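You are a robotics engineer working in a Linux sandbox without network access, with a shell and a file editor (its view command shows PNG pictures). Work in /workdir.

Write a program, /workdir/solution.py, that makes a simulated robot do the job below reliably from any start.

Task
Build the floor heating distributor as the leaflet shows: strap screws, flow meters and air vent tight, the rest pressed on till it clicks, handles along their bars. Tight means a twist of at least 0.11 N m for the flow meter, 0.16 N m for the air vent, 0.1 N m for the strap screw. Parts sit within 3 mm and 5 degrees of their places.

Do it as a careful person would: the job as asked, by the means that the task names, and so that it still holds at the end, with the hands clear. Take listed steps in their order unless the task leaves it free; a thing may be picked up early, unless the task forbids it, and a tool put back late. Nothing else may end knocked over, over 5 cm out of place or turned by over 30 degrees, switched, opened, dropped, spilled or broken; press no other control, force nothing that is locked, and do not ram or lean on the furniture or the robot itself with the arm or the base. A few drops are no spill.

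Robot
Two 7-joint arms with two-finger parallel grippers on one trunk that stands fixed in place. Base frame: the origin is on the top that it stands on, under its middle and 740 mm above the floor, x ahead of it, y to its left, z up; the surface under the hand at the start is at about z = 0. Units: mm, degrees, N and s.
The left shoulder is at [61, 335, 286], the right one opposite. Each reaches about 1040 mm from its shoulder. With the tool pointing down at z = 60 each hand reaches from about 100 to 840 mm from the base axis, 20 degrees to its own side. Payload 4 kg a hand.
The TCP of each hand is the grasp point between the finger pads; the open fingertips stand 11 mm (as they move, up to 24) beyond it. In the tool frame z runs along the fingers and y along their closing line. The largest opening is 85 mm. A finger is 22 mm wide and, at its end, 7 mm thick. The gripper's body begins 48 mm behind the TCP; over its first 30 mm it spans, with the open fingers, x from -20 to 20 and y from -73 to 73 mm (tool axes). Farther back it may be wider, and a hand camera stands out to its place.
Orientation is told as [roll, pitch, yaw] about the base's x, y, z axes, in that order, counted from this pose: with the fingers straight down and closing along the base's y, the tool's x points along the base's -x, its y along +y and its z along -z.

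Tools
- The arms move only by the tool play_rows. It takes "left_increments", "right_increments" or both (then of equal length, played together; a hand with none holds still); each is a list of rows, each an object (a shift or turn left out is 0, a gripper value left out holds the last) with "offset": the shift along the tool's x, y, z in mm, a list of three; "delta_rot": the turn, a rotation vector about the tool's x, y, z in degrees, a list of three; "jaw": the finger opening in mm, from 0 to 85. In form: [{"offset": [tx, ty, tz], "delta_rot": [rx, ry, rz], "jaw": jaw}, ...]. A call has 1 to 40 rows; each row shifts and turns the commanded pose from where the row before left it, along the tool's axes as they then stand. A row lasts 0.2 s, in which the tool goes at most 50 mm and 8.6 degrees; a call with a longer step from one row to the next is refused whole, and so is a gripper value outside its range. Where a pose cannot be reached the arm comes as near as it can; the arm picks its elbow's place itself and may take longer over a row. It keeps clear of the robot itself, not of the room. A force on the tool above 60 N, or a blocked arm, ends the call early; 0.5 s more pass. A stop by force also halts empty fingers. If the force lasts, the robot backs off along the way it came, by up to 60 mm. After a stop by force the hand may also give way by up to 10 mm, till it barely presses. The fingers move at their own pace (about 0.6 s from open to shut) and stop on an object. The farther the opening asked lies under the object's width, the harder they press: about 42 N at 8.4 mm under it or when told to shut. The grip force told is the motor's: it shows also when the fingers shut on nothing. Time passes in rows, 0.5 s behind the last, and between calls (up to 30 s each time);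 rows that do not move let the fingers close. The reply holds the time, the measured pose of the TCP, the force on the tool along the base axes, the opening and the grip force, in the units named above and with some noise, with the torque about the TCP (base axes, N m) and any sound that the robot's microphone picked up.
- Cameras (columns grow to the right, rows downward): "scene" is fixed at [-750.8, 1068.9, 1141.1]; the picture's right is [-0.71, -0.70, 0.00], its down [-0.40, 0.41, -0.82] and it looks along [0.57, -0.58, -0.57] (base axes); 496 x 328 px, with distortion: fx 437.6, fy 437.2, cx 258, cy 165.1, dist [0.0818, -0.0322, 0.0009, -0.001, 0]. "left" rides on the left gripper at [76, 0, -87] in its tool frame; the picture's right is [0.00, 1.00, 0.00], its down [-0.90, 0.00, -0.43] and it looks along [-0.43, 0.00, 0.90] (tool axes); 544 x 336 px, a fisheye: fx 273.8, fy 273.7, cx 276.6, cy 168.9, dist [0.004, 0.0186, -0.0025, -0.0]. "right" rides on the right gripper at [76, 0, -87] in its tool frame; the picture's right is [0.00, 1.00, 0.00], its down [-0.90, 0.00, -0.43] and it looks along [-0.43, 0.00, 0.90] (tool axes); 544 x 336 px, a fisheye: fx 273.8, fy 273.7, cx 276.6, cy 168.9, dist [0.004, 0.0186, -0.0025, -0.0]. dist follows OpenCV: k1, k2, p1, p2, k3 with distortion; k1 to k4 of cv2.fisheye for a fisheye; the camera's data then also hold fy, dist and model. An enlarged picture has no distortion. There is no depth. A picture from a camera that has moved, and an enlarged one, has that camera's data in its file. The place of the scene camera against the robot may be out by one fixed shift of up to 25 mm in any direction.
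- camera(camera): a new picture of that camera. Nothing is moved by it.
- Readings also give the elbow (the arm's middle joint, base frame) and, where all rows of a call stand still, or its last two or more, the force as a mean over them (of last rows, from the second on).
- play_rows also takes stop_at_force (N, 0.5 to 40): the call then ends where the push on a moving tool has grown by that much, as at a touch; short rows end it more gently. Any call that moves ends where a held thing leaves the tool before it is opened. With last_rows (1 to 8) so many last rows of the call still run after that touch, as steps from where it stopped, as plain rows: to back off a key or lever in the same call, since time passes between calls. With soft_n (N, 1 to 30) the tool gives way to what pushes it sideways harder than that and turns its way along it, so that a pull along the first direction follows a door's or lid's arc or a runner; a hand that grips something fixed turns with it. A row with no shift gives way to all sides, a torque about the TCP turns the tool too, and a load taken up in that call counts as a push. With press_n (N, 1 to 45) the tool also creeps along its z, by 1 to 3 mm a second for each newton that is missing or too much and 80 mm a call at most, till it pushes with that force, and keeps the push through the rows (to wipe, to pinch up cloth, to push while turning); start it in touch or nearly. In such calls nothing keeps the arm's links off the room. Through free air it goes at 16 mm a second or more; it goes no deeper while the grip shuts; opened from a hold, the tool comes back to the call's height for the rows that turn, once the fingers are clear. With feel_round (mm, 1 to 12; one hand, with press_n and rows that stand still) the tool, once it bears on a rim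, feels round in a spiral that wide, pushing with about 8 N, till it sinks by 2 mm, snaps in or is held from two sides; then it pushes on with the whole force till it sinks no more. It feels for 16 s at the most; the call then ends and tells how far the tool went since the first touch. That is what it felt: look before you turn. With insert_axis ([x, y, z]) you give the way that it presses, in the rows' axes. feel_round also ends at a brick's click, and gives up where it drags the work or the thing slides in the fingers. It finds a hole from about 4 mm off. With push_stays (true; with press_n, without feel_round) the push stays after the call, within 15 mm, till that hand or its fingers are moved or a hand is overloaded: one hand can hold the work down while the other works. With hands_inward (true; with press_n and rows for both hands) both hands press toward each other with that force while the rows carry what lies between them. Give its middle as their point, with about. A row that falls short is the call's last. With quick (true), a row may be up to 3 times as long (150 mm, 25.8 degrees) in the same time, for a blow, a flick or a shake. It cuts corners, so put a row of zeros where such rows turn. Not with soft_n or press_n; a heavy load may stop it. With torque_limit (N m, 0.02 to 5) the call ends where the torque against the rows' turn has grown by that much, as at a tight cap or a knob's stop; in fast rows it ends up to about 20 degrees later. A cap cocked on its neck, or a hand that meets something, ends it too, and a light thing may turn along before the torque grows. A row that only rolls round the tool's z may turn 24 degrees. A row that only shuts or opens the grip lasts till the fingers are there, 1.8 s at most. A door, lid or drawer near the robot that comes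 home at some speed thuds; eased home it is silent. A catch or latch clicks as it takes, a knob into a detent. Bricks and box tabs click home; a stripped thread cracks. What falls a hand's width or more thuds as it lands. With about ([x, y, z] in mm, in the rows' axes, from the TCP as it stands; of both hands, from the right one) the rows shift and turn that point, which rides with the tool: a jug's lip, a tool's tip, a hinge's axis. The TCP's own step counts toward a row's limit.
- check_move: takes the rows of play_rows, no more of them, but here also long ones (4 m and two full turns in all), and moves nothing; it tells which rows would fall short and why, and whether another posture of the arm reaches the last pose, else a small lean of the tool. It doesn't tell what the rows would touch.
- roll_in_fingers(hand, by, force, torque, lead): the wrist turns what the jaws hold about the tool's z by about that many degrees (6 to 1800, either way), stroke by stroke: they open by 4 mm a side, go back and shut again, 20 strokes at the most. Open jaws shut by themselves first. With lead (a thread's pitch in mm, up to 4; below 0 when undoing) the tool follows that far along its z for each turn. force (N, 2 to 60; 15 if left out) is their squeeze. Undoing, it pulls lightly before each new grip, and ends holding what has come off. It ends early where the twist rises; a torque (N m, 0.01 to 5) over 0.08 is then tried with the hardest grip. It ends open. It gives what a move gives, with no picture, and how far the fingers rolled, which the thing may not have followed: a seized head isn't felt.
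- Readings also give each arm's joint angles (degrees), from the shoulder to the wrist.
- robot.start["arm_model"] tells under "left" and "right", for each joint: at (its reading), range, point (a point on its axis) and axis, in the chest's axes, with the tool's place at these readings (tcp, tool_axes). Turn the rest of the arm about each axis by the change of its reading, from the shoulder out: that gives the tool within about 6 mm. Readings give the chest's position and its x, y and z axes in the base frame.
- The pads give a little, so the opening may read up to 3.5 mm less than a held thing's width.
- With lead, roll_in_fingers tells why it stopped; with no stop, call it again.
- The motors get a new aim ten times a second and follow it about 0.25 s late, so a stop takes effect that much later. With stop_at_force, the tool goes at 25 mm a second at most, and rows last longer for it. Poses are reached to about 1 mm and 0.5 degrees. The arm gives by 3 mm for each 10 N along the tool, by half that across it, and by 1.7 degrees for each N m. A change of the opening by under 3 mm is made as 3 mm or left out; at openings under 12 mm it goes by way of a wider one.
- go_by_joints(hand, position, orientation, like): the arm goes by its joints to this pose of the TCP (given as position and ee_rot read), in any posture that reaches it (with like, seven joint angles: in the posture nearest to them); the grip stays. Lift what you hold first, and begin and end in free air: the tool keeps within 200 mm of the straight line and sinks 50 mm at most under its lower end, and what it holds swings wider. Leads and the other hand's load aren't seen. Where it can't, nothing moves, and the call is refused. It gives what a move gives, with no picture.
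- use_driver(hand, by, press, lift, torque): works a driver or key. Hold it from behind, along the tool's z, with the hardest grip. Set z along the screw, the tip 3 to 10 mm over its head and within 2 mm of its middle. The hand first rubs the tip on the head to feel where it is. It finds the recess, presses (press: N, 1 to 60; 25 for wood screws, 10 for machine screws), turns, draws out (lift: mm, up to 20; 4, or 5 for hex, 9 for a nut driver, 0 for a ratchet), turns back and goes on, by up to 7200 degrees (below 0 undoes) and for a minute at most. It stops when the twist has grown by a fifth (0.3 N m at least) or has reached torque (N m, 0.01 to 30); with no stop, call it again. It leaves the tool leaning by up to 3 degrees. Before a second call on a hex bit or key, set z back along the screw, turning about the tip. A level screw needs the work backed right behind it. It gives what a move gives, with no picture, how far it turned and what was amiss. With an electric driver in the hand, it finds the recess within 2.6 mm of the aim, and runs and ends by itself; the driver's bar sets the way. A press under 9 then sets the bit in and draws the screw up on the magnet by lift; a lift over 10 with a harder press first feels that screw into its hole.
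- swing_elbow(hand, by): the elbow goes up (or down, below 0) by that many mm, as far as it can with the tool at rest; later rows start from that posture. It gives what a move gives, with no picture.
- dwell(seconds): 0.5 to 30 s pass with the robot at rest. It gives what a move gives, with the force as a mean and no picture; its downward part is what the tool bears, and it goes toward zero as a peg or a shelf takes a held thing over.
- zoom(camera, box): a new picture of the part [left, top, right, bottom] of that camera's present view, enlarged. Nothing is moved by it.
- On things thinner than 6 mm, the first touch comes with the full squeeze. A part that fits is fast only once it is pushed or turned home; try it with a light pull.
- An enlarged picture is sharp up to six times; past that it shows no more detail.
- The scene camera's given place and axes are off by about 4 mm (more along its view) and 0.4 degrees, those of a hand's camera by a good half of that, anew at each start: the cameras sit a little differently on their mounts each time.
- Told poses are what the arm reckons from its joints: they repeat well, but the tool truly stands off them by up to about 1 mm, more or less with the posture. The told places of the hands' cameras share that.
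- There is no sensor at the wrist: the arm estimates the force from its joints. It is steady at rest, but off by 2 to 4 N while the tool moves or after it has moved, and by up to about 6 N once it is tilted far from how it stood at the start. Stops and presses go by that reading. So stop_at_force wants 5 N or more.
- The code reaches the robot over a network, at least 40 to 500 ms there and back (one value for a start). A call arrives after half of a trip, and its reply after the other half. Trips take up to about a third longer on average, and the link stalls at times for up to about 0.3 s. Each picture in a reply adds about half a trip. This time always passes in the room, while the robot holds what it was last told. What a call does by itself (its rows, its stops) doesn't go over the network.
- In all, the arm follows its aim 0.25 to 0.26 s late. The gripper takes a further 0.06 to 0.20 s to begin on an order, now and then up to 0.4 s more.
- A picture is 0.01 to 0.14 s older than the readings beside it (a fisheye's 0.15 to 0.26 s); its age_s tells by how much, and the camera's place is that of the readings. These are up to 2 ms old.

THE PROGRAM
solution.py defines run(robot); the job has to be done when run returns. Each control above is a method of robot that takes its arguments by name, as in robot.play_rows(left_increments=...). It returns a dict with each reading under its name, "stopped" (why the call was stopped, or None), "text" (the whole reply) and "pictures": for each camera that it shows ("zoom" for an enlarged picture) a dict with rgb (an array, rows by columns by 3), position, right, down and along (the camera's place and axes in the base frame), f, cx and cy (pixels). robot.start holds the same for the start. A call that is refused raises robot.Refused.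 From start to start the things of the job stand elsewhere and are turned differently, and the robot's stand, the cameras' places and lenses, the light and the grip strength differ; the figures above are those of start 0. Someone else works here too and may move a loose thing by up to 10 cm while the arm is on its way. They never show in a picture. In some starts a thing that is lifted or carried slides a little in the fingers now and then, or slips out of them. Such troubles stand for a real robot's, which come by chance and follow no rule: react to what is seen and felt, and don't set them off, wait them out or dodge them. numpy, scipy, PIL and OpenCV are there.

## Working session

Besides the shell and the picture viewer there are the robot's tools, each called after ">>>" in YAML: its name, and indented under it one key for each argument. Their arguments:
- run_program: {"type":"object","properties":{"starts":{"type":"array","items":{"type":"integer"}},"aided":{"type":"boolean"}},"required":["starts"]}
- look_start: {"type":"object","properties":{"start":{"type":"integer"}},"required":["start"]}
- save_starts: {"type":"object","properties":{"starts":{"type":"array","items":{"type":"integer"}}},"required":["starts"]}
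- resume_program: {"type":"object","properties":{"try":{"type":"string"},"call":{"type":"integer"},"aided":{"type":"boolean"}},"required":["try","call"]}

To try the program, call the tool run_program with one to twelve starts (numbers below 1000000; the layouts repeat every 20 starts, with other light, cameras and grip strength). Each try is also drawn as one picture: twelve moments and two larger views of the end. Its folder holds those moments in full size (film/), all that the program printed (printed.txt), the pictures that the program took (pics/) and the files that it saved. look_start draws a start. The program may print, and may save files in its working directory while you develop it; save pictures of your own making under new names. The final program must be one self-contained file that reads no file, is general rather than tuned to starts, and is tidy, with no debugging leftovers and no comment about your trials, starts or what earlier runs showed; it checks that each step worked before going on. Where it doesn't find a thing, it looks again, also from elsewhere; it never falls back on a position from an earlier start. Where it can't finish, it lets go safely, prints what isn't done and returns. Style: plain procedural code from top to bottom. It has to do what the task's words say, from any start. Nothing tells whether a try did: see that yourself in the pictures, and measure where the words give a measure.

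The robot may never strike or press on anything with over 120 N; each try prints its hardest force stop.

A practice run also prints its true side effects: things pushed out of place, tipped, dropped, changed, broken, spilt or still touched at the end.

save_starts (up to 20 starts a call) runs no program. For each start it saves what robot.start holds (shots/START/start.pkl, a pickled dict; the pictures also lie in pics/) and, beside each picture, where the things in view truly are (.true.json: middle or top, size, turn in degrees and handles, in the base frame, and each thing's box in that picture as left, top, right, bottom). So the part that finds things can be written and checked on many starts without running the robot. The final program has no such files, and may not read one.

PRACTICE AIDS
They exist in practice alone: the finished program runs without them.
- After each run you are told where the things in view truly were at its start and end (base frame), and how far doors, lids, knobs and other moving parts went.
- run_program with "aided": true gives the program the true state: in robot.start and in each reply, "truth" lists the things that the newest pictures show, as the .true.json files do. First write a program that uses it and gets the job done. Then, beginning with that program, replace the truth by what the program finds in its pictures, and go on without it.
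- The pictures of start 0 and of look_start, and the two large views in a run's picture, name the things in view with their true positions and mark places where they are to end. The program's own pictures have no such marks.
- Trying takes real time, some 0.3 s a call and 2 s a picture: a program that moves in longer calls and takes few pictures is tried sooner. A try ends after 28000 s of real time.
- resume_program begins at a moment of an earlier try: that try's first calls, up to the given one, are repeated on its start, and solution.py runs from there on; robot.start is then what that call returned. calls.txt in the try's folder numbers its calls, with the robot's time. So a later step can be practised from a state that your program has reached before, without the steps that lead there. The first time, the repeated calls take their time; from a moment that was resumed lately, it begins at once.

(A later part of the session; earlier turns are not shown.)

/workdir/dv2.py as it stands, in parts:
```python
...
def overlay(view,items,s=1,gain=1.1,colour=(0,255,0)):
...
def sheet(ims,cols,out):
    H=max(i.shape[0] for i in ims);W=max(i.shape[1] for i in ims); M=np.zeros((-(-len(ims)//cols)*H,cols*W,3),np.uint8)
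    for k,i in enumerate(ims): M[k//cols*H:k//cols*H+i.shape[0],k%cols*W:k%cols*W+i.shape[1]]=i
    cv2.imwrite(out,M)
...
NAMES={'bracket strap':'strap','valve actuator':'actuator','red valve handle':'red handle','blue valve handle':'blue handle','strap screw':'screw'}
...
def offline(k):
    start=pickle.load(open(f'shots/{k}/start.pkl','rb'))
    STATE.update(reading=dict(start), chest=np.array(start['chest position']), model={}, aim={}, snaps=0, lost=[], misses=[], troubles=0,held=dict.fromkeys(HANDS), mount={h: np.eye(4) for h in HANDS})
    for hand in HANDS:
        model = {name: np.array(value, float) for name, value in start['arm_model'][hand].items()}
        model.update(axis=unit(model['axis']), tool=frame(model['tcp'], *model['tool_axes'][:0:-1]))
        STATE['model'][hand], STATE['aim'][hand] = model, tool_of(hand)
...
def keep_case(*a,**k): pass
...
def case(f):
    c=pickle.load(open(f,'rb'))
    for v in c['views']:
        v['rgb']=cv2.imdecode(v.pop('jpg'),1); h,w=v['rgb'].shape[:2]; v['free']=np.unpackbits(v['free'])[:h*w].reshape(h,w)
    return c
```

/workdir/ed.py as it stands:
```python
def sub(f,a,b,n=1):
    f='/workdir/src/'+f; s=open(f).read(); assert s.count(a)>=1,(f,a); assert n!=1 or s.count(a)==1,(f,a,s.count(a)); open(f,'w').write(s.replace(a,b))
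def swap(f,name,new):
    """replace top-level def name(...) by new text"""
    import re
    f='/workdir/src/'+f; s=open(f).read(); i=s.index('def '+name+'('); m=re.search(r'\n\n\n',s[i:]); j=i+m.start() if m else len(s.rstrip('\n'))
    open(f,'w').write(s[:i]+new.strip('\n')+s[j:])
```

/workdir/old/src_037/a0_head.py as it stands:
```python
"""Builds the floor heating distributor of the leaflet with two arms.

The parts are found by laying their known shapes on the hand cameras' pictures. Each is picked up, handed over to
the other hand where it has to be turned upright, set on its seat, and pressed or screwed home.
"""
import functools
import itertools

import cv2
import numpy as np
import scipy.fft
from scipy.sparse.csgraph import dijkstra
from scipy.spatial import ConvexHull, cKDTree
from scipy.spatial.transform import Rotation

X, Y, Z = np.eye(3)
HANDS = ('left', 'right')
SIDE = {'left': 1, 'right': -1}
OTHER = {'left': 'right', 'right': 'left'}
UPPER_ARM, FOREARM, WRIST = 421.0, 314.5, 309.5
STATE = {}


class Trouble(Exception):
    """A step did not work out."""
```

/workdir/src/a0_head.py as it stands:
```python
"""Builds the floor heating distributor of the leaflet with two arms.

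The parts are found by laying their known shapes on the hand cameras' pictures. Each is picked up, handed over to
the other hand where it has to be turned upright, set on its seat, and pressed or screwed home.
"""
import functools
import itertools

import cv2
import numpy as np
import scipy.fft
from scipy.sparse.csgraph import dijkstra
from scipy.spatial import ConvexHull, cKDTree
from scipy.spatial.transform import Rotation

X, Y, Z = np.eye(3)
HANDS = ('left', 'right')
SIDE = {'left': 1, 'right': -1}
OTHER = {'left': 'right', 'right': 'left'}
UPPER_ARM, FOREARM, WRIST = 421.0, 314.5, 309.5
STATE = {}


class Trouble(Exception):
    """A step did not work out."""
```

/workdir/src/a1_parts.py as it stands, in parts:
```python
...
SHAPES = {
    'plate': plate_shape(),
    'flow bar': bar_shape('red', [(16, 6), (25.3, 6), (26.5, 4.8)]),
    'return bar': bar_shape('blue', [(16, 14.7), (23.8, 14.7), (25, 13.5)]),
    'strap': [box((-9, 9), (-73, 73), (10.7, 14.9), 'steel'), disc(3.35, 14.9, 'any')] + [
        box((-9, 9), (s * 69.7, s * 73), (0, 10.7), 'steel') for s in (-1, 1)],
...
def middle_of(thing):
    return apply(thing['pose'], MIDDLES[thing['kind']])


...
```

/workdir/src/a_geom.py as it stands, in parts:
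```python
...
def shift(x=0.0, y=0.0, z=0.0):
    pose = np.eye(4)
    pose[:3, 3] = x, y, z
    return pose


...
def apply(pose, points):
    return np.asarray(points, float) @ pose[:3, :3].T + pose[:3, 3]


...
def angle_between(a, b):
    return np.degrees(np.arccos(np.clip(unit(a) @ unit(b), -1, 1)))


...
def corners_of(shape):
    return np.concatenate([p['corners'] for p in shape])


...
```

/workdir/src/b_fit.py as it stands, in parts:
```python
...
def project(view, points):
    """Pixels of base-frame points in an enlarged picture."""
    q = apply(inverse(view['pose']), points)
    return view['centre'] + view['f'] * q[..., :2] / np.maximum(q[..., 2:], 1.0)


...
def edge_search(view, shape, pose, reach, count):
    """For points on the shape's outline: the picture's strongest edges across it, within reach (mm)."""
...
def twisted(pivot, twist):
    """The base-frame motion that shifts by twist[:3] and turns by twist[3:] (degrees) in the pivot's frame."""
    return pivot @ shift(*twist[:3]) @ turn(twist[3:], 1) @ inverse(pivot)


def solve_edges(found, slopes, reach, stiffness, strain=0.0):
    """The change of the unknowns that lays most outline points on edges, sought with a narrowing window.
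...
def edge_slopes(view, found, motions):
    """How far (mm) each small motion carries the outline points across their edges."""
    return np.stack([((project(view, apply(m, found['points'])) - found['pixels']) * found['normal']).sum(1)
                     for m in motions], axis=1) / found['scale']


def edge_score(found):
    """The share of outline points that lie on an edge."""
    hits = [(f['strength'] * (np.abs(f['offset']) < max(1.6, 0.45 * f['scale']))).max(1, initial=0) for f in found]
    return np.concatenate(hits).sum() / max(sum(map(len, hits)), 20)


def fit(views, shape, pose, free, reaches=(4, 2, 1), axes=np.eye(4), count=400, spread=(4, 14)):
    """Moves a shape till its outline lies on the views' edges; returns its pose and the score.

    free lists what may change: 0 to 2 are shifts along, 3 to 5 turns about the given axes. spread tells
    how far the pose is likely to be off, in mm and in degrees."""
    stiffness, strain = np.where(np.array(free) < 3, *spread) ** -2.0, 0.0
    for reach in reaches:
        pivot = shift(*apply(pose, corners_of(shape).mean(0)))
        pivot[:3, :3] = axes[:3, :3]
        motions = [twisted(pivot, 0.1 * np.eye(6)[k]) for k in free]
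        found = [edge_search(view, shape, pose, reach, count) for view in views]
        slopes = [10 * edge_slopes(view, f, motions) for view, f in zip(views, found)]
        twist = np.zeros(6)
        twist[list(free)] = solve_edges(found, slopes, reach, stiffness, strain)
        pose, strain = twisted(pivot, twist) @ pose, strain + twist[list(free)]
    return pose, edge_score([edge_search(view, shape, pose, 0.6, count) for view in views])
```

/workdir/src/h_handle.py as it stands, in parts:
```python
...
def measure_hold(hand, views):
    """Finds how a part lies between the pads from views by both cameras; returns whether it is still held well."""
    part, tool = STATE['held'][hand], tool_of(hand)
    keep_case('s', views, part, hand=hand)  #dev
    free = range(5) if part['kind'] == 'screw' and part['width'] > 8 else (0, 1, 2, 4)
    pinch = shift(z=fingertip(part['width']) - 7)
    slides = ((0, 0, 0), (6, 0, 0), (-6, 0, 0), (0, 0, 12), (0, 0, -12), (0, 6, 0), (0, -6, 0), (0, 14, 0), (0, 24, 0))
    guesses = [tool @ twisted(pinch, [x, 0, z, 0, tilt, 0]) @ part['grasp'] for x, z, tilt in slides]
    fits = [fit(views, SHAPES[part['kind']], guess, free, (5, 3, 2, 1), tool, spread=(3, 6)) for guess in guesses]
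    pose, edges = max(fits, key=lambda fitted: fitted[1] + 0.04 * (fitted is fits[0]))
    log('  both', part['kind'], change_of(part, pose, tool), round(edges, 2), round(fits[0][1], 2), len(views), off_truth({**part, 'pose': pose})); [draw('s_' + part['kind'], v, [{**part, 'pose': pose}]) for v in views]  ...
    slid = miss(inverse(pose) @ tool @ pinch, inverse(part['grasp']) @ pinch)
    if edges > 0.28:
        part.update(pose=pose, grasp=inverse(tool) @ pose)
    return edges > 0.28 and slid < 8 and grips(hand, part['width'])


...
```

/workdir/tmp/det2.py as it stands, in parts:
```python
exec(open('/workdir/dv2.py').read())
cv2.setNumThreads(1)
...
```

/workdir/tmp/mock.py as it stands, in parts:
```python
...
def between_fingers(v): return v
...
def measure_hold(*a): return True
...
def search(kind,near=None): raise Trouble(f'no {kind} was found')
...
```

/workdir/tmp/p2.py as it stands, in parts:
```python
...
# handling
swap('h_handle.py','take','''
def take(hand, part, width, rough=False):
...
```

View /workdir/tmp/o.png

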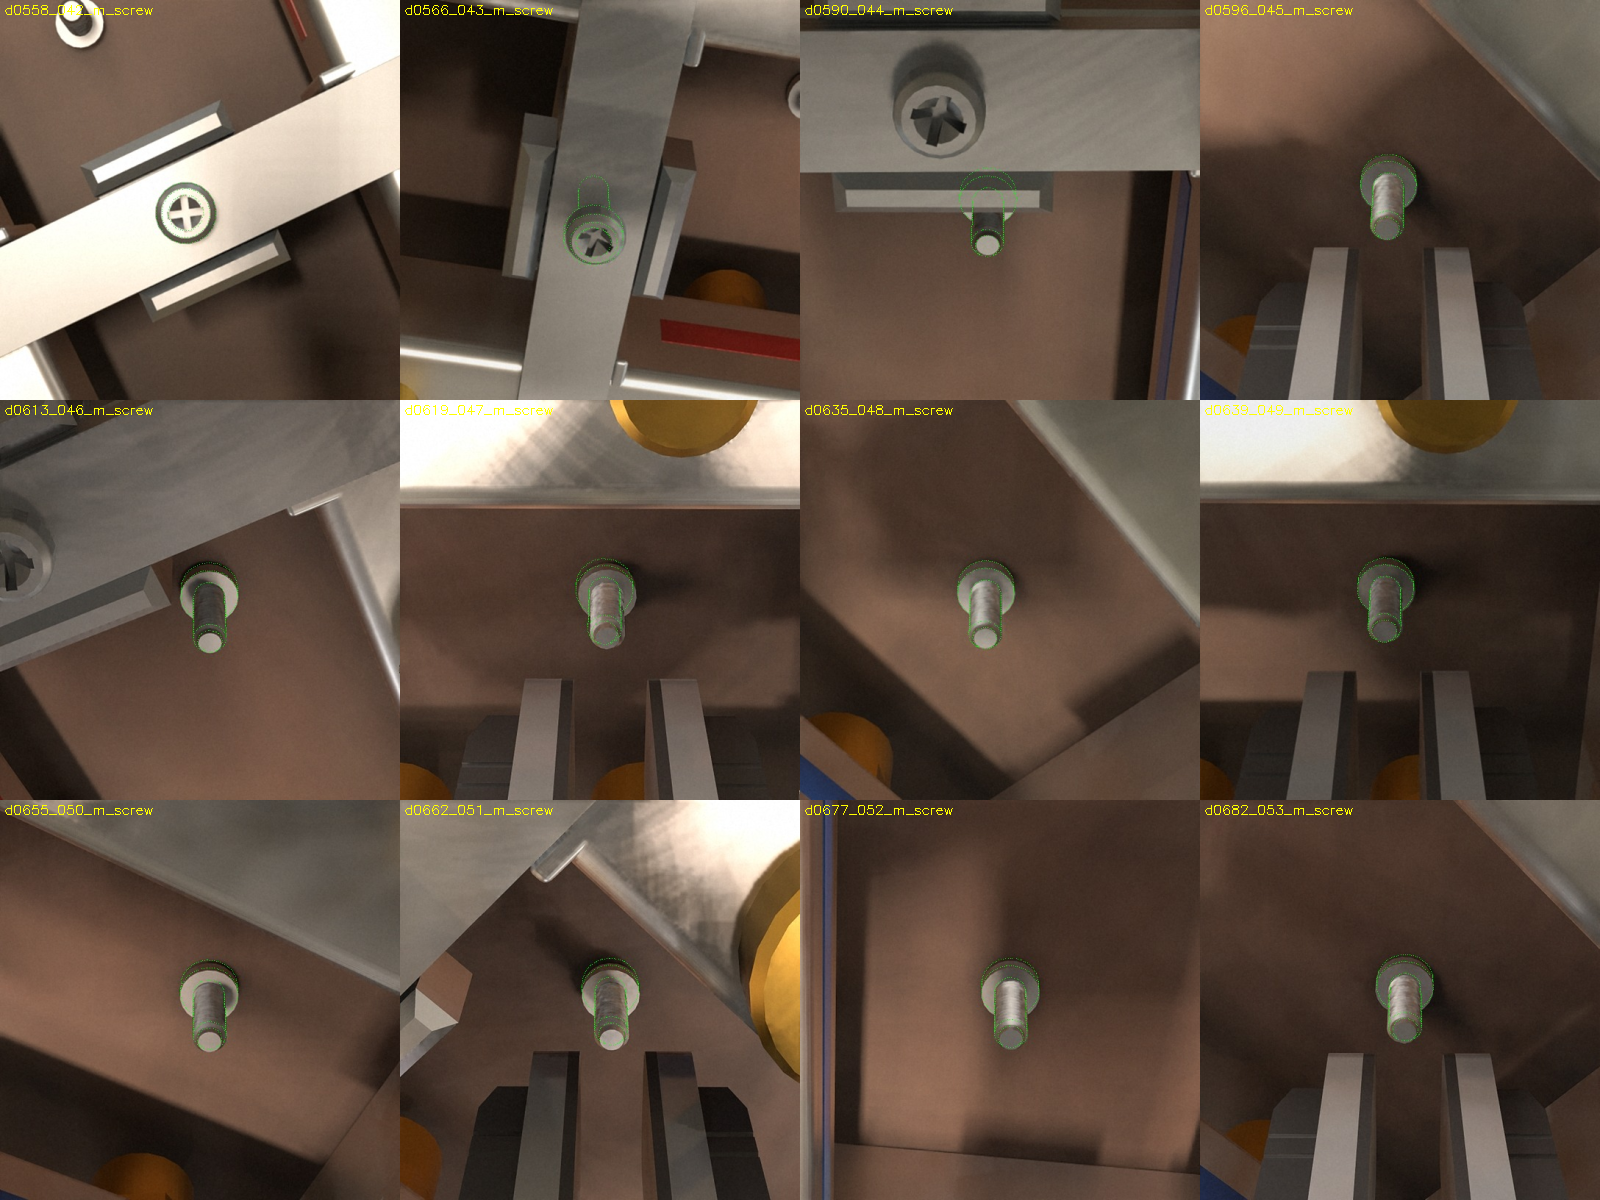

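```bash
cd /workdir && cp -r src old/src_038 && cat ed.py && cat > tmp/e.py <<'EOF'
from ed import *
# per-view slack in the fit
swap('b_fit','fit','''def fit(views, shape, pose, free, reaches=(4, 2, 1), axes=np.eye(4), count=400, spread=(4, 14)):
    """Moves a shape till its outline lies on the views' edges; returns its pose and the score.

    free lists what may change: 0 to 2 are shifts along, 3 to 5 turns about the given axes. spread tells
    how far the pose is likely to be off, in mm and in degrees; a view's slack, how far the view itself is."""
    slacks = np.repeat([view.get('slack', 0.001) for view in views], 2)
    stiffness = np.r_[np.where(np.array(free) < 3, *spread), slacks] ** -2.0
    strain = np.zeros(len(stiffness))

    def search_all(reach):
        return [edge_search(view, shape, shift(*view['pose'][:3, :2] @ aside) @ pose, reach, count)
                for view, aside in zip(views, strain[len(free):].reshape(-1, 2))]

    for reach in reaches:
        pivot = shift(*apply(pose, corners_of(shape).mean(0)))
        pivot[:3, :3] = axes[:3, :3]
        motions = [twisted(pivot, 0.1 * np.eye(6)[k]) for k in free]
        found = search_all(reach)
        slopes = [np.c_[10 * edge_slopes(view, f, motions), np.kron(own, f['normal'])]
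                  for view, f, own in zip(views, found, np.eye(len(views)))]
        change = solve_edges(found, slopes, reach, stiffness, strain)
        pose, strain = twisted(pivot, change[:len(free)] @ np.eye(6)[list(free)]) @ pose, strain + change
    return pose, edge_score(search_all(0.6))
''')
sub('h_handle',"""    part, tool = STATE['held'][hand], tool_of(hand)
    keep_case('s', views, part, hand=hand)  #dev
""","""    part, tool = STATE['held'][hand], tool_of(hand)
    keep_case('s', views, part, hand=hand)  #dev
    views = [{**view, 'slack': 0.6 if view['hand'] == hand else 1.3} for view in views]
""")
sub('h_handle',"tool, spread=(3, 6)) for guess in guesses]","tool, spread=(2, 6)) for guess in guesses]")
EOF
python tmp/e.py && cat > tmp/sc.py <<'EOF'
exec(open('/workdir/dv2.py').read())
cv2.setNumThreads(1)
out=[]
def log(*a,quiet=False): out.append(' '.join(map(str,a)))
for d in sys.argv[2:]:
  L=open(f'runs/{d}/log.txt').read().splitlines()
  for f in sorted(glob.glob(f'runs/{d}/c*_s_{sys.argv[1]}.pkl')):
    c=case(f); offline(int(d.split('start')[1])%20); hand=c['hand']; part=dict(c['part']); STATE['held'][hand]=part
    tool_of=lambda h:c['tools'][h]; grips=lambda h,w:True
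    views=[between_fingers(v) for v in c['views']]
    STATE['reading']['truth']=views[-1].get('truth')
    def off_truth(p):
        tr=STATE['reading'].get('truth') or []; tr=tr.get('things',[]) if isinstance(tr,dict) else tr
        mid = apply(p['pose'], [-9.3, 0, -3]) if 'bar' in p['kind'] else middle_of(p)
        ts=[t for t in tr if NAMES.get(t['name'],t['name'])==p['kind'] and np.linalg.norm(mid-t['centre'])<25]
        return 'ERR %s %.0f/%d'%((mid-ts[0]['centre']).round(1).tolist(),angle_between(p['pose'][:3,2],Z),ts[0]['tilt']) if ts else ''
    ok=measure_hold(hand,views); n=int(re.search(r'/c(\d+)',f)[1])
    old=[l for l in L if l.split()[1]==f'#{n}' and 'both' in l]
    print(d[4:],n,round(part['width']),'NEW',out[-1].split(part['kind'])[1].replace(', ',','),'' if ok else 'BAD','OLD',old[0].split(part['kind'])[1].replace(', ',',').split(' 2 ')[0] if old else '')
EOF
python tmp/sc.py screw 038_start7 038_start6 038_start10 | cut -c1-190
```

```text
def sub(f,a,b,n=1):
    f='/workdir/src/'+f; s=open(f).read(); assert s.count(a)>=1,(f,a); assert n!=1 or s.count(a)==1,(f,a,s.count(a)); open(f,'w').write(s.replace(a,b))
def swap(f,name,new):
    """replace top-level def name(...) by new text"""
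    import re
    f='/workdir/src/'+f; s=open(f).read(); i=s.index('def '+name+'('); m=re.search(r'\n\n\n',s[i:]); j=i+m.start() if m else len(s.rstrip('\n'))
    open(f,'w').write(s[:i]+new.strip('\n')+s[j:])Traceback (most recent call last):
  File "/workdir/tmp/e.py", line 3, in <module>
    swap('b_fit','fit','''def fit(views, shape, pose, free, reaches=(4, 2, 1), axes=np.eye(4), count=400, spread=(4, 14)):
    ~~~~^^^^^^^^^^^^^^^^^^^^^^^^^^^^^^^^^^^^^^^^^^^^^^^^^^^^^^^^^^^^^^^^^^^^^^^^^^^^^^^^^^^^^^^^^^^^^^^^^^^^^^^^^^^^^^^^^^
        """Moves a shape till its outline lies on the views' edges; returns its pose and the score.
        ^^^^^^^^^^^^^^^^^^^^^^^^^^^^^^^^^^^^^^^^^^^^^^^^^^^^^^^^^^^^^^^^^^^^^^^^^^^^^^^^^^^^^^^^^^^
    ...<20 lines>...
        return pose, edge_score(search_all(0.6))
        ^^^^^^^^^^^^^^^^^^^^^^^^^^^^^^^^^^^^^^^^
    ''')
    ^^^^
  File "/workdir/ed.py", line 6, in swap
    f='/workdir/src/'+f; s=open(f).read(); i=s.index('def '+name+'('); m=re.search(r'\n\n\n',s[i:]); j=i+m.start() if m else len(s.rstrip('\n'))
                           ~~~~^^^
FileNotFoundError: [Errno 2] No such file or directory: '/workdir/src/b_fit'
python3.13: can't open file '/workdir/tmp/sc.py': [Errno 2] No such file or directory
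```

```bash
cd /workdir && sed -i "s#f='/workdir/src/'+f;#f='/workdir/src/'+f.replace('.py','')+'.py';#" ed.py && python tmp/e.py && cat > tmp/sc.py <<'EOF'
exec(open('/workdir/dv2.py').read())
cv2.setNumThreads(1)
out=[]
def log(*a,quiet=False): out.append(' '.join(map(str,a)))
for d in sys.argv[2:]:
  L=open(f'runs/{d}/log.txt').read().splitlines()
  for f in sorted(glob.glob(f'runs/{d}/c*_s_{sys.argv[1]}.pkl')):
    c=case(f); offline(int(d.split('start')[1])%20); hand=c['hand']; part=dict(c['part']); STATE['held'][hand]=part
    tool_of=lambda h:c['tools'][h]; grips=lambda h,w:True
    views=[between_fingers(v) for v in c['views']]
    STATE['reading']['truth']=views[-1].get('truth')
    def off_truth(p):
        tr=STATE['reading'].get('truth') or []; tr=tr.get('things',[]) if isinstance(tr,dict) else tr
        mid = apply(p['pose'], [-9.3, 0, -3]) if 'bar' in p['kind'] else middle_of(p)
        ts=[t for t in tr if NAMES.get(t['name'],t['name'])==p['kind'] and np.linalg.norm(mid-t['centre'])<25]
        return 'ERR %s %.0f/%d'%((mid-ts[0]['centre']).round(1).tolist(),angle_between(p['pose'][:3,2],Z),ts[0]['tilt']) if ts else ''
    ok=measure_hold(hand,views); n=int(re.search(r'/c(\d+)',f)[1])
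    old=[l for l in L if l.split()[1]==f'#{n}' and 'both' in l]
    print(d[4:],n,round(part['width']),'NEW',out[-1].split(part['kind'])[1].replace(', ',','),'' if ok else 'BAD','OLD',old[0].split(part['kind'])[1].replace(', ',',').split(' 2 ')[0] if old else '')
EOF
python tmp/sc.py screw 038_start7 038_start6 038_start10 | cut -c1-190 | head -70
```

```text
start7 381 5 NEW  [0.2,0.1,0.4][-0.0,-0.7,0.0] 0.67 0.67 2 ERR [0.4,0.1,0.4] 40/40  OLD  [-0.2,0.2,1.2][-0.0,-0.4,-0.0] 0.65 0.65
start7 389 10 NEW  [-0.2,0.2,-0.7][0.9,0.1,-0.0] 0.72 0.72 2 ERR [0.1,-0.7,-0.3] 41/41  OLD  [-0.1,0.3,-0.9][1.0,0.6,-0.0] 0.71 0.71
start7 445 5 NEW  [1.8,-1.6,-2.9][0.0,2.4,-0.0] 0.66 0.21 2 ERR [1.9,1.6,3.2] 81/80  OLD  [-1.7,1.7,1.0][0.0,1.2,-0.0] 0.64 0.59
start7 456 5 NEW  [-0.8,-2.0,-1.4][0.0,1.1,-0.0] 0.74 0.74 2 ERR [-0.6,0.7,1.4] 41/40  OLD  [-1.1,-3.2,-1.4][0.0,0.6,-0.0] 0.73 0.73
start7 464 10 NEW  [-0.7,-0.0,1.3][0.8,-0.1,-0.0] 0.67 0.67 2 ERR [-0.0,0.2,0.5] 40/40  OLD  [-0.9,0.0,1.9][0.6,0.6,0.0] 0.67 0.67
start7 554 5 NEW  [-2.4,-0.8,-1.1][-0.0,2.1,-0.0] 0.74 0.74 2   OLD  [-3.5,-1.9,-0.6][-0.0,1.9,0.0] 0.7 0.7
start7 568 5 NEW  [0.2,0.2,-0.2][-0.0,-4.3,-0.0] 0.68 0.68 2   OLD  [-0.0,-0.1,-0.4][-0.0,-3.6,-0.0] 0.68 0.68
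start7 582 5 NEW  [3.6,0.5,0.6][0.0,1.0,0.0] 0.73 0.59 2   OLD  [1.9,0.6,0.9][0.0,1.6,0.0] 0.76 0.6
start7 590 10 NEW  [-0.5,-0.1,0.2][1.4,-0.1,-0.0] 0.66 0.66 2   OLD  [-1.3,-0.1,1.8][1.2,0.4,-0.3] 0.68 0.63
start7 608 10 NEW  [-1.4,0.2,-0.9][-2.9,-11.5,-0.2] 0.63 0.63 2  BAD OLD  [-2.4,0.2,-0.0][-2.0,-12.0,-0.4] 0.6 0.6
start7 651 5 NEW  [0.3,-0.1,0.2][0.0,-1.9,-0.0] 0.63 0.63 2   OLD  [-0.1,-0.0,1.0][-0.0,-1.3,-0.0] 0.61 0.61
start7 659 10 NEW  [-0.3,0.4,-0.4][0.7,0.2,0.1] 0.71 0.71 2   OLD  [-0.3,0.5,-0.6][0.8,-0.1,0.5] 0.69 0.64
start7 687 5 NEW  [1.0,-0.7,-1.8][-0.0,3.2,0.0] 0.6 0.39 1   OLD  [0.9,-0.7,-1.4][-0.0,3.2,-0.0] 0.61 0.4 1 
start7 696 5 NEW  [-0.3,0.2,1.2][0.0,-2.3,-0.0] 0.64 0.64 2   OLD  [-0.9,0.3,2.3][0.0,-1.8,-0.0] 0.61 0.61
start7 704 10 NEW  [-0.2,0.3,-0.3][0.6,0.5,0.0] 0.7 0.7 2   OLD  [-0.2,0.4,-0.2][0.6,1.2,0.0] 0.68 0.68
start7 722 10 NEW  [-0.6,0.1,0.6][-2.2,-2.3,-0.0] 0.69 0.69 2   OLD  [-0.9,0.2,0.9][-2.3,-3.6,0.0] 0.68 0.68
start7 742 10 NEW  [-0.4,0.1,-0.2][0.5,-0.3,0.1] 0.65 0.65 2   OLD  [-0.3,0.0,-0.5][1.0,-0.8,0.1] 0.64 0.64
start7 761 10 NEW  [0.4,-0.7,-0.1][2.6,3.3,0.1] 0.67 0.67 2   OLD  [0.0,-0.9,0.1][4.7,1.7,0.2] 0.58 0.58
start7 804 5 NEW  [-1.0,-0.2,0.2][0.0,-0.5,0.0] 0.69 0.69 2   OLD  [-1.4,-0.3,0.5][0.0,-0.6,0.0] 0.7 0.7
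start7 812 10 NEW  [-0.1,-0.0,0.0][-0.2,-0.1,-0.0] 0.66 0.66 2   OLD  [-0.1,0.0,0.3][-0.2,0.8,0.0] 0.65 0.65
start7 833 10 NEW  [-3.7,-0.8,1.5][2.6,-19.4,-0.9] 0.55 0.5 2  BAD OLD  [-2.5,-0.6,-0.9][3.6,-21.4,-1.9] 0.68 0.47
start7 874 5 NEW  [-5.4,-1.6,-1.3][-0.0,0.8,0.0] 0.73 0.69 2   OLD  [-2.3,-1.6,-0.9][-0.0,1.8,0.0] 0.68 0.68
start7 882 10 NEW  [-0.2,0.0,0.2][2.8,-0.6,0.2] 0.68 0.68 2   OLD  [-1.3,-0.1,2.5][2.3,-0.1,0.0] 0.7 0.7
start7 902 10 NEW  [-1.7,-0.0,-0.6][-0.8,-10.6,0.4] 0.64 0.64 2  BAD OLD  [-1.9,-0.1,-0.4][-0.8,-10.2,0.5] 0.65 0.65
start7 1189 5 NEW  [-2.0,-0.9,-1.1][0.0,2.8,-0.0] 0.73 0.73 2   OLD  [-2.8,-1.9,-0.6][0.0,2.6,0.0] 0.7 0.7
start7 1198 10 NEW  [-0.1,-0.3,0.8][0.5,-0.8,0.0] 0.26 0.26 2  BAD OLD  [-0.2,2.6,8.6][0.6,-0.7,-0.0] 0.26 0.22
start7 1514 5 NEW  [0.1,-0.3,0.6][-0.0,3.9,-0.0] 0.68 0.68 2   OLD  [-0.1,-0.4,1.0][-0.0,3.9,-0.0] 0.68 0.68
start7 1522 10 NEW  [0.1,-0.5,0.2][-0.6,0.0,-0.0] 0.74 0.74 2   OLD  [0.1,-0.6,0.2][-0.9,-1.1,-0.0] 0.71 0.71
start7 1543 10 NEW  [0.4,-0.1,-0.4][0.6,3.5,0.0] 0.71 0.71 2   OLD  [-0.7,-0.3,1.3][1.7,4.0,0.1] 0.62 0.62
start7 1564 10 NEW  [0.4,-0.1,-0.5][-0.9,-2.3,0.0] 0.72 0.72 2   OLD  [0.6,-0.1,-0.6][-0.8,-2.0,0.0] 0.71 0.71
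start7 1585 10 NEW  [-1.7,-0.2,1.8][2.0,-3.8,0.1] 0.66 0.6 2   OLD  [-1.4,-0.2,0.9][2.3,-4.1,-0.0] 0.62 0.62
start6 435 5 NEW  [0.1,-0.1,0.1][0.0,0.1,0.0] 0.7 0.7 2   OLD  [-0.1,0.1,0.6][0.0,0.2,0.0] 0.61 0.61
start6 443 10 NEW  [-0.1,-0.5,-0.2][-0.1,0.1,-0.0] 0.74 0.74 2   OLD  [-0.0,-0.5,-0.2][-0.1,1.5,0.0] 0.75 0.75
start6 479 5 NEW  [-3.0,-1.2,-0.4][-0.0,2.5,-0.0] 0.68 0.68 2   OLD  [3.2,1.0,2.9][-0.0,0.1,-0.0] 0.7 0.58
start6 519 5 NEW  [0.6,0.6,0.2][-0.0,-0.3,0.0] 0.69 0.69 2   OLD  [0.3,0.8,0.9][-0.0,0.0,0.0] 0.51 0.51
start6 527 10 NEW  [-0.1,-0.1,-0.4][-0.0,-0.1,0.0] 0.77 0.77 2   OLD  [-0.0,-0.1,-0.4][0.1,2.1,0.0] 0.74 0.74
start6 614 5 NEW  [0.3,0.2,0.4][-0.0,-0.6,0.0] 0.66 0.66 2   OLD  [0.0,0.6,1.1][-0.0,-1.2,0.0] 0.54 0.54
start6 622 10 NEW  [0.1,-0.1,-0.5][-0.7,0.3,-0.0] 0.76 0.76 2   OLD  [0.3,-0.1,-0.6][-0.7,2.0,0.0] 0.74 0.74
start6 683 5 NEW  [-0.6,0.0,0.2][-0.0,-0.8,-0.0] 0.73 0.73 2   OLD  [-0.7,-0.1,0.3][-0.0,-0.5,-0.0] 0.73 0.73
start6 691 10 NEW  [-0.4,0.2,-0.0][-0.0,0.0,-0.0] 0.71 0.71 2   OLD  [-0.5,0.2,0.4][-0.0,0.5,-0.0] 0.71 0.71
start6 748 5 NEW  [-0.4,0.2,0.2][-0.0,1.7,-0.0] 0.65 0.65 2 ERR [0.7,-0.3,0.6] 41/40  OLD  [-0.6,-0.3,0.2][0.0,2.3,0.0] 0.64 0.64
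start6 756 10 NEW  [-0.2,0.1,0.2][1.5,-0.2,0.0] 0.73 0.73 2 ERR [0.5,-0.6,0.4] 40/40  OLD  [-0.7,0.2,0.2][1.1,-3.9,0.1] 0.61 0.61
start6 794 5 NEW  [0.4,0.1,0.3][0.0,0.2,-0.0] 0.67 0.67 2 ERR [0.8,0.2,0.6] 39/40  OLD  [-0.1,-0.1,1.0][0.0,0.5,-0.0] 0.55 0.55
start6 802 10 NEW  [-0.8,-0.6,-0.6][1.2,0.4,-0.1] 0.76 0.76 2 ERR [0.2,-0.4,0.1] 40/41  OLD  [-0.5,-0.6,-1.1][1.6,0.8,0.0] 0.77 0.57
start6 968 5 NEW  [0.7,0.3,0.6][-0.0,-0.0,0.0] 0.69 0.69 2 ERR [0.6,0.3,0.0] 40/40  OLD  [0.4,0.6,1.2][-0.0,-0.2,0.0] 0.6 0.6
start6 976 10 NEW  [0.1,-0.3,-0.4][-0.1,0.3,0.0] 0.77 0.77 2 ERR [0.3,-0.1,0.8] 40/39  OLD  [0.2,-0.3,-0.4][-0.0,2.0,0.0] 0.74 0.74
start6 1249 5 NEW  [-0.3,-0.4,-0.2][0.0,3.2,0.0] 0.67 0.67 2 ERR [0.2,-0.1,1.1] 43/40  OLD  [-3.4,-2.3,-0.4][0.0,0.8,0.0] 0.61 0.61
start6 1267 5 NEW  [3.8,1.2,0.2][-0.0,3.0,0.0] 0.66 0.61 2 ERR [-1.0,0.7,0.6] 43/40  OLD  [2.9,1.3,0.9][-0.0,1.2,0.0] 0.67 0.67
start6 1275 10 NEW  [-0.2,0.2,0.4][1.2,-0.3,0.0] 0.73 0.73 2 ERR [-0.4,0.2,1.4] 40/39  OLD  [-0.9,0.2,1.6][1.1,-0.5,0.0] 0.64 0.64
start10 496 5 NEW  [-5.7,-1.2,-0.7][0.0,0.5,0.0] 0.63 0.47 2 ERR [1.2,-3.5,4.6] 40/40  OLD  [-8.5,-4.6,-1.0][0.0,0.8,0.0] 0.57 0.45
start10 536 5 NEW  [-0.6,-0.4,-0.1][0.0,0.7,0.0] 0.66 0.66 2 ERR [0.4,-0.8,0.7] 40/40  OLD  [-1.4,-1.5,0.6][0.0,-2.7,0.0] 0.6 0.51
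start10 544 10 NEW  [-0.6,0.3,0.2][-2.6,-0.5,-0.0] 0.64 0.64 2 ERR [0.2,-0.6,0.8] 39/39  OLD  [-1.1,0.2,0.2][-2.2,-3.3,-0.1] 0.54 0.54
start10 849 5 NEW  [-0.8,-0.6,-0.2][0.0,1.8,0.0] 0.66 0.66 2 ERR [0.3,-0.6,1.2] 42/40  OLD  [-1.1,-1.4,-0.1][0.0,2.8,0.0] 0.62 0.62
start10 857 10 NEW  [-0.7,-0.4,0.1][1.8,-0.1,-0.0] 0.69 0.69 2 ERR [0.2,-1.0,1.1] 41/41  OLD  [-1.2,-0.4,0.4][1.5,-2.7,0.1] 0.6 0.6
start10 918 5 NEW  [-0.6,-0.9,-0.4][0.0,-2.0,0.0] 0.69 0.6 2   OLD  [-0.7,-1.8,-0.1][0.0,3.8,0.0] 0.59 0.59
start10 926 10 NEW  [-0.5,-0.6,0.5][2.5,-0.3,-0.0] 0.7 0.7 2   OLD  [-1.5,-0.7,1.8][2.7,-2.4,0.0] 0.53 0.53
```

```bash
cd /workdir && cat > tmp/sv.py <<'EOF'
exec(open('/workdir/dv2.py').read())
ims=[]
for a in sys.argv[1:]:
    d,n=a.split(':'); f=glob.glob(f'runs/{d}/c{int(n):04d}_[sh]_*.pkl')[0]; c=case(f); offline(int(d.split('start')[1])%20); hand=c['hand']; part=dict(c['part']); STATE['held'][hand]=part
    tool_of=lambda h:c['tools'][h]; grips=lambda h,w:True
    views=[between_fingers(v) for v in c['views']]; p0=c['tools'][hand]@part['grasp']
    print(a,hand,part['grasp'][:3,2].round(2),part['grasp'][:3,3].round(1)); measure_hold(hand,views)
    for v in views:
        im=overlay(v,[(SHAPES[part['kind']],p0)],1,1.6,(0,0,255)); im2=overlay({**v,'rgb':im[:,:,::-1]},[(SHAPES[part['kind']],part['pose'])],1,1.0)
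        u=project(v,middle_of(part)).astype(int); u=np.clip(u,130,414); ims.append(cv2.resize(im2[u[1]-130:u[1]+130,u[0]-130:u[0]+130],None,fx=1.5,fy=1.5))
sheet(ims,4,'tmp/o.png')
EOF
python tmp/sv.py 038_start7:874 038_start7:554 038_start6:479 038_start10:496 038_start7:445 038_start7:381
```

```text
038_start7:874 right [-0.98  0.   -0.19] [-2.7 -0.  21.8]
  both screw [-5.4, -1.6, -1.3][-0.0, 0.8, 0.0] 0.73 0.69 2 
038_start7:554 right [-0.98 -0.   -0.19] [-2.1 -0.1 21.6]
  both screw [-2.4, -0.8, -1.1][-0.0, 2.1, -0.0] 0.74 0.74 2 
038_start6:479 right [-0.98  0.   -0.19] [-2.9 -0.1 21.2]
  both screw [-3.0, -1.2, -0.4][-0.0, 2.5, -0.0] 0.68 0.68 2 
038_start10:496 left [-0.98  0.   -0.19] [-2.9  0.1 22.3]
  both screw [-5.7, -1.2, -0.7][0.0, 0.5, 0.0] 0.63 0.47 2 
038_start7:445 right [-0.98 -0.   -0.19] [-2.3  0.  22.2]
  both screw [1.8, -1.6, -2.9][0.0, 2.4, -0.0] 0.66 0.21 2 
038_start7:381 left [ 0.98 -0.   -0.19] [ 2.4 -0.9 22.6]
  both screw [0.2, 0.1, 0.4][-0.0, -0.7, 0.0] 0.67 0.67 2 
```

View /workdir/tmp/o.png

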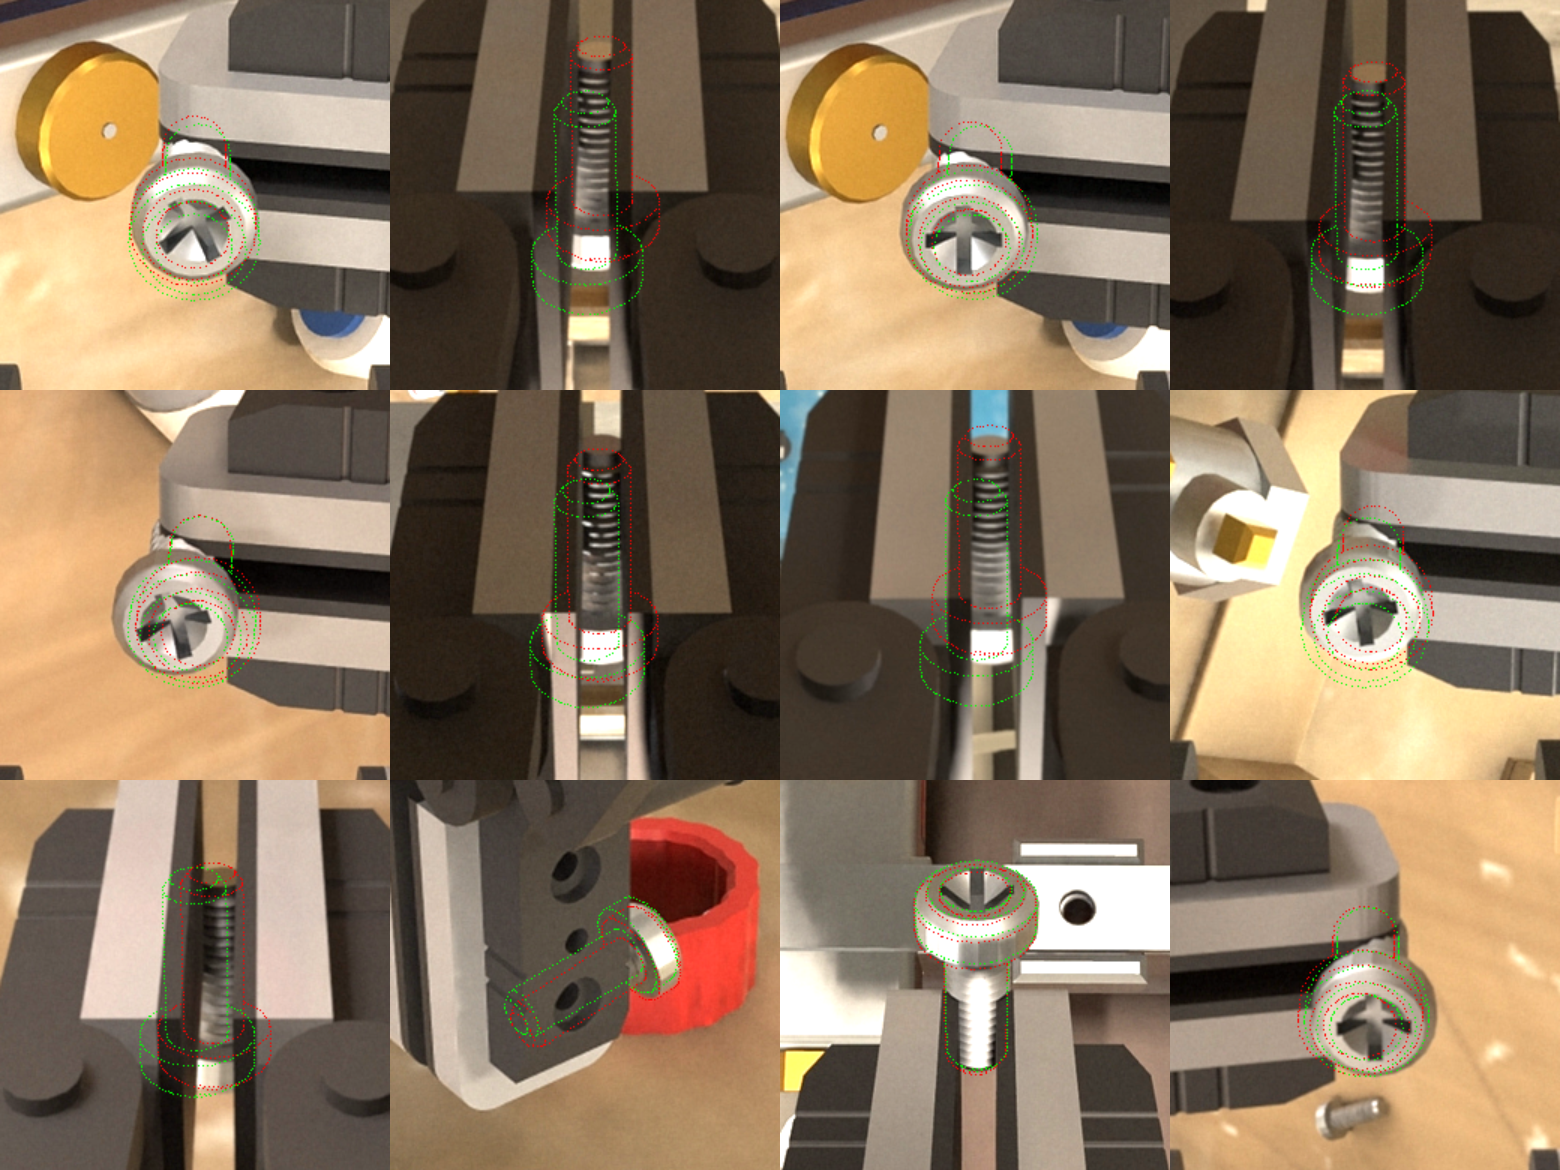

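```bash
cd /workdir && cat > tmp/vis.py <<'EOF'
exec(open('/workdir/dv2.py').read())
import collections
R=collections.defaultdict(list)
for f in sorted(glob.glob('runs/038_start*/c*_h_*.pkl')):
    c=case(f); part=c['part']; v=between_fingers(c['views'][0]); shape=SHAPES[part['kind']]; pose=part['pose']
    a=edge_search(v,shape,pose,0.6,400); b=edge_search({**v,'screens':[]},shape,pose,0.6,400)
    z=part['grasp'][:3,2]
    R[(part['kind'],round(part['width']),tuple(np.round(z).astype(int).tolist()))].append((len(a['points'])/max(len(b['points']),1),len(a['points']),edge_score([a])))
for k in sorted(R):
    a=np.array(R[k]); print(k,len(a),'share %.2f-%.2f n %d-%d edges %.2f-%.2f'%(a[:,0].min(),a[:,0].max(),a[:,1].min(),a[:,1].max(),a[:,2].min(),a[:,2].max()))
EOF
python tmp/vis.py
```

```text
('actuator', 40, (-1, 0, 0)) 7 share 0.86-0.94 n 237-258 edges 0.14-0.52
('actuator', 40, (0, 0, -1)) 12 share 0.91-0.92 n 277-289 edges 0.21-0.74
('actuator', 40, (1, 0, 0)) 3 share 0.84-0.93 n 249-267 edges 0.35-0.58
('actuator', 52, (0, -1, 0)) 2 share 0.80-0.82 n 164-176 edges 0.40-0.43
('air vent', 32, (-1, 0, 0)) 1 share 0.88-0.88 n 261-261 edges 0.36-0.36
('air vent', 32, (0, 0, -1)) 4 share 0.82-0.90 n 240-266 edges 0.22-0.63
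('air vent', 32, (1, 0, -1)) 1 share 0.92-0.92 n 194-194 edges 0.26-0.26
('air vent', 32, (1, 0, 0)) 3 share 0.79-0.94 n 240-283 edges 0.36-0.57
('blue handle', 6, (0, 0, -1)) 2 share 0.25-0.26 n 63-66 edges 0.23-0.52
('blue handle', 18, (0, 0, -1)) 7 share 0.72-0.74 n 185-203 edges 0.12-0.57
('cap', 14, (0, 0, -1)) 8 share 0.53-0.54 n 113-117 edges 0.35-0.76
('flow bar', 34, (0, 0, -1)) 17 share 0.55-0.68 n 139-176 edges 0.20-0.44
('flow meter', 15, (0, 0, -1)) 12 share 0.60-0.72 n 231-284 edges 0.28-0.68
('flow meter', 15, (1, 0, 0)) 1 share 0.49-0.49 n 193-193 edges 0.57-0.57
('flow meter', 25, (-1, 0, 0)) 6 share 0.85-0.90 n 219-260 edges 0.29-0.60
('flow meter', 25, (-1, 0, 1)) 1 share 0.87-0.87 n 185-185 edges 0.53-0.53
('flow meter', 25, (1, 0, 0)) 5 share 0.90-0.91 n 332-358 edges 0.28-0.61
('flow meter', 61, (0, -1, 0)) 1 share 0.95-0.95 n 302-302 edges 0.39-0.39
('lock ring', 29, (0, 0, -1)) 24 share 0.77-0.88 n 268-309 edges 0.16-0.79
('red handle', 18, (0, 0, -1)) 6 share 0.72-0.76 n 185-188 edges 0.33-0.56
('red handle', 53, (0, 0, -1)) 2 share 0.87-0.93 n 268-288 edges 0.50-0.60
('return bar', 34, (0, 0, -1)) 17 share 0.58-0.70 n 174-217 edges 0.13-0.50
('return bar', 64, (0, -1, 0)) 1 share 0.80-0.80 n 322-322 edges 0.45-0.45
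('return bar', 64, (0, 1, 0)) 1 share 0.71-0.71 n 244-244 edges 0.41-0.41
('screw', 5, (-1, 0, 0)) 20 share 0.08-0.23 n 24-66 edges 0.01-0.88
('screw', 5, (1, 0, 0)) 17 share 0.82-0.84 n 268-278 edges 0.26-0.56
('screw', 10, (-1, 0, 1)) 1 share 0.85-0.85 n 231-231 edges 0.66-0.66
('screw', 10, (0, 0, -1)) 23 share 0.78-0.86 n 248-279 edges 0.24-0.62
('strap', 18, (0, 0, -1)) 40 share 0.63-0.85 n 147-210 edges 0.17-0.86
('thermometer', 40, (0, 0, -1)) 8 share 0.82-0.95 n 279-322 edges 0.33-0.55
```

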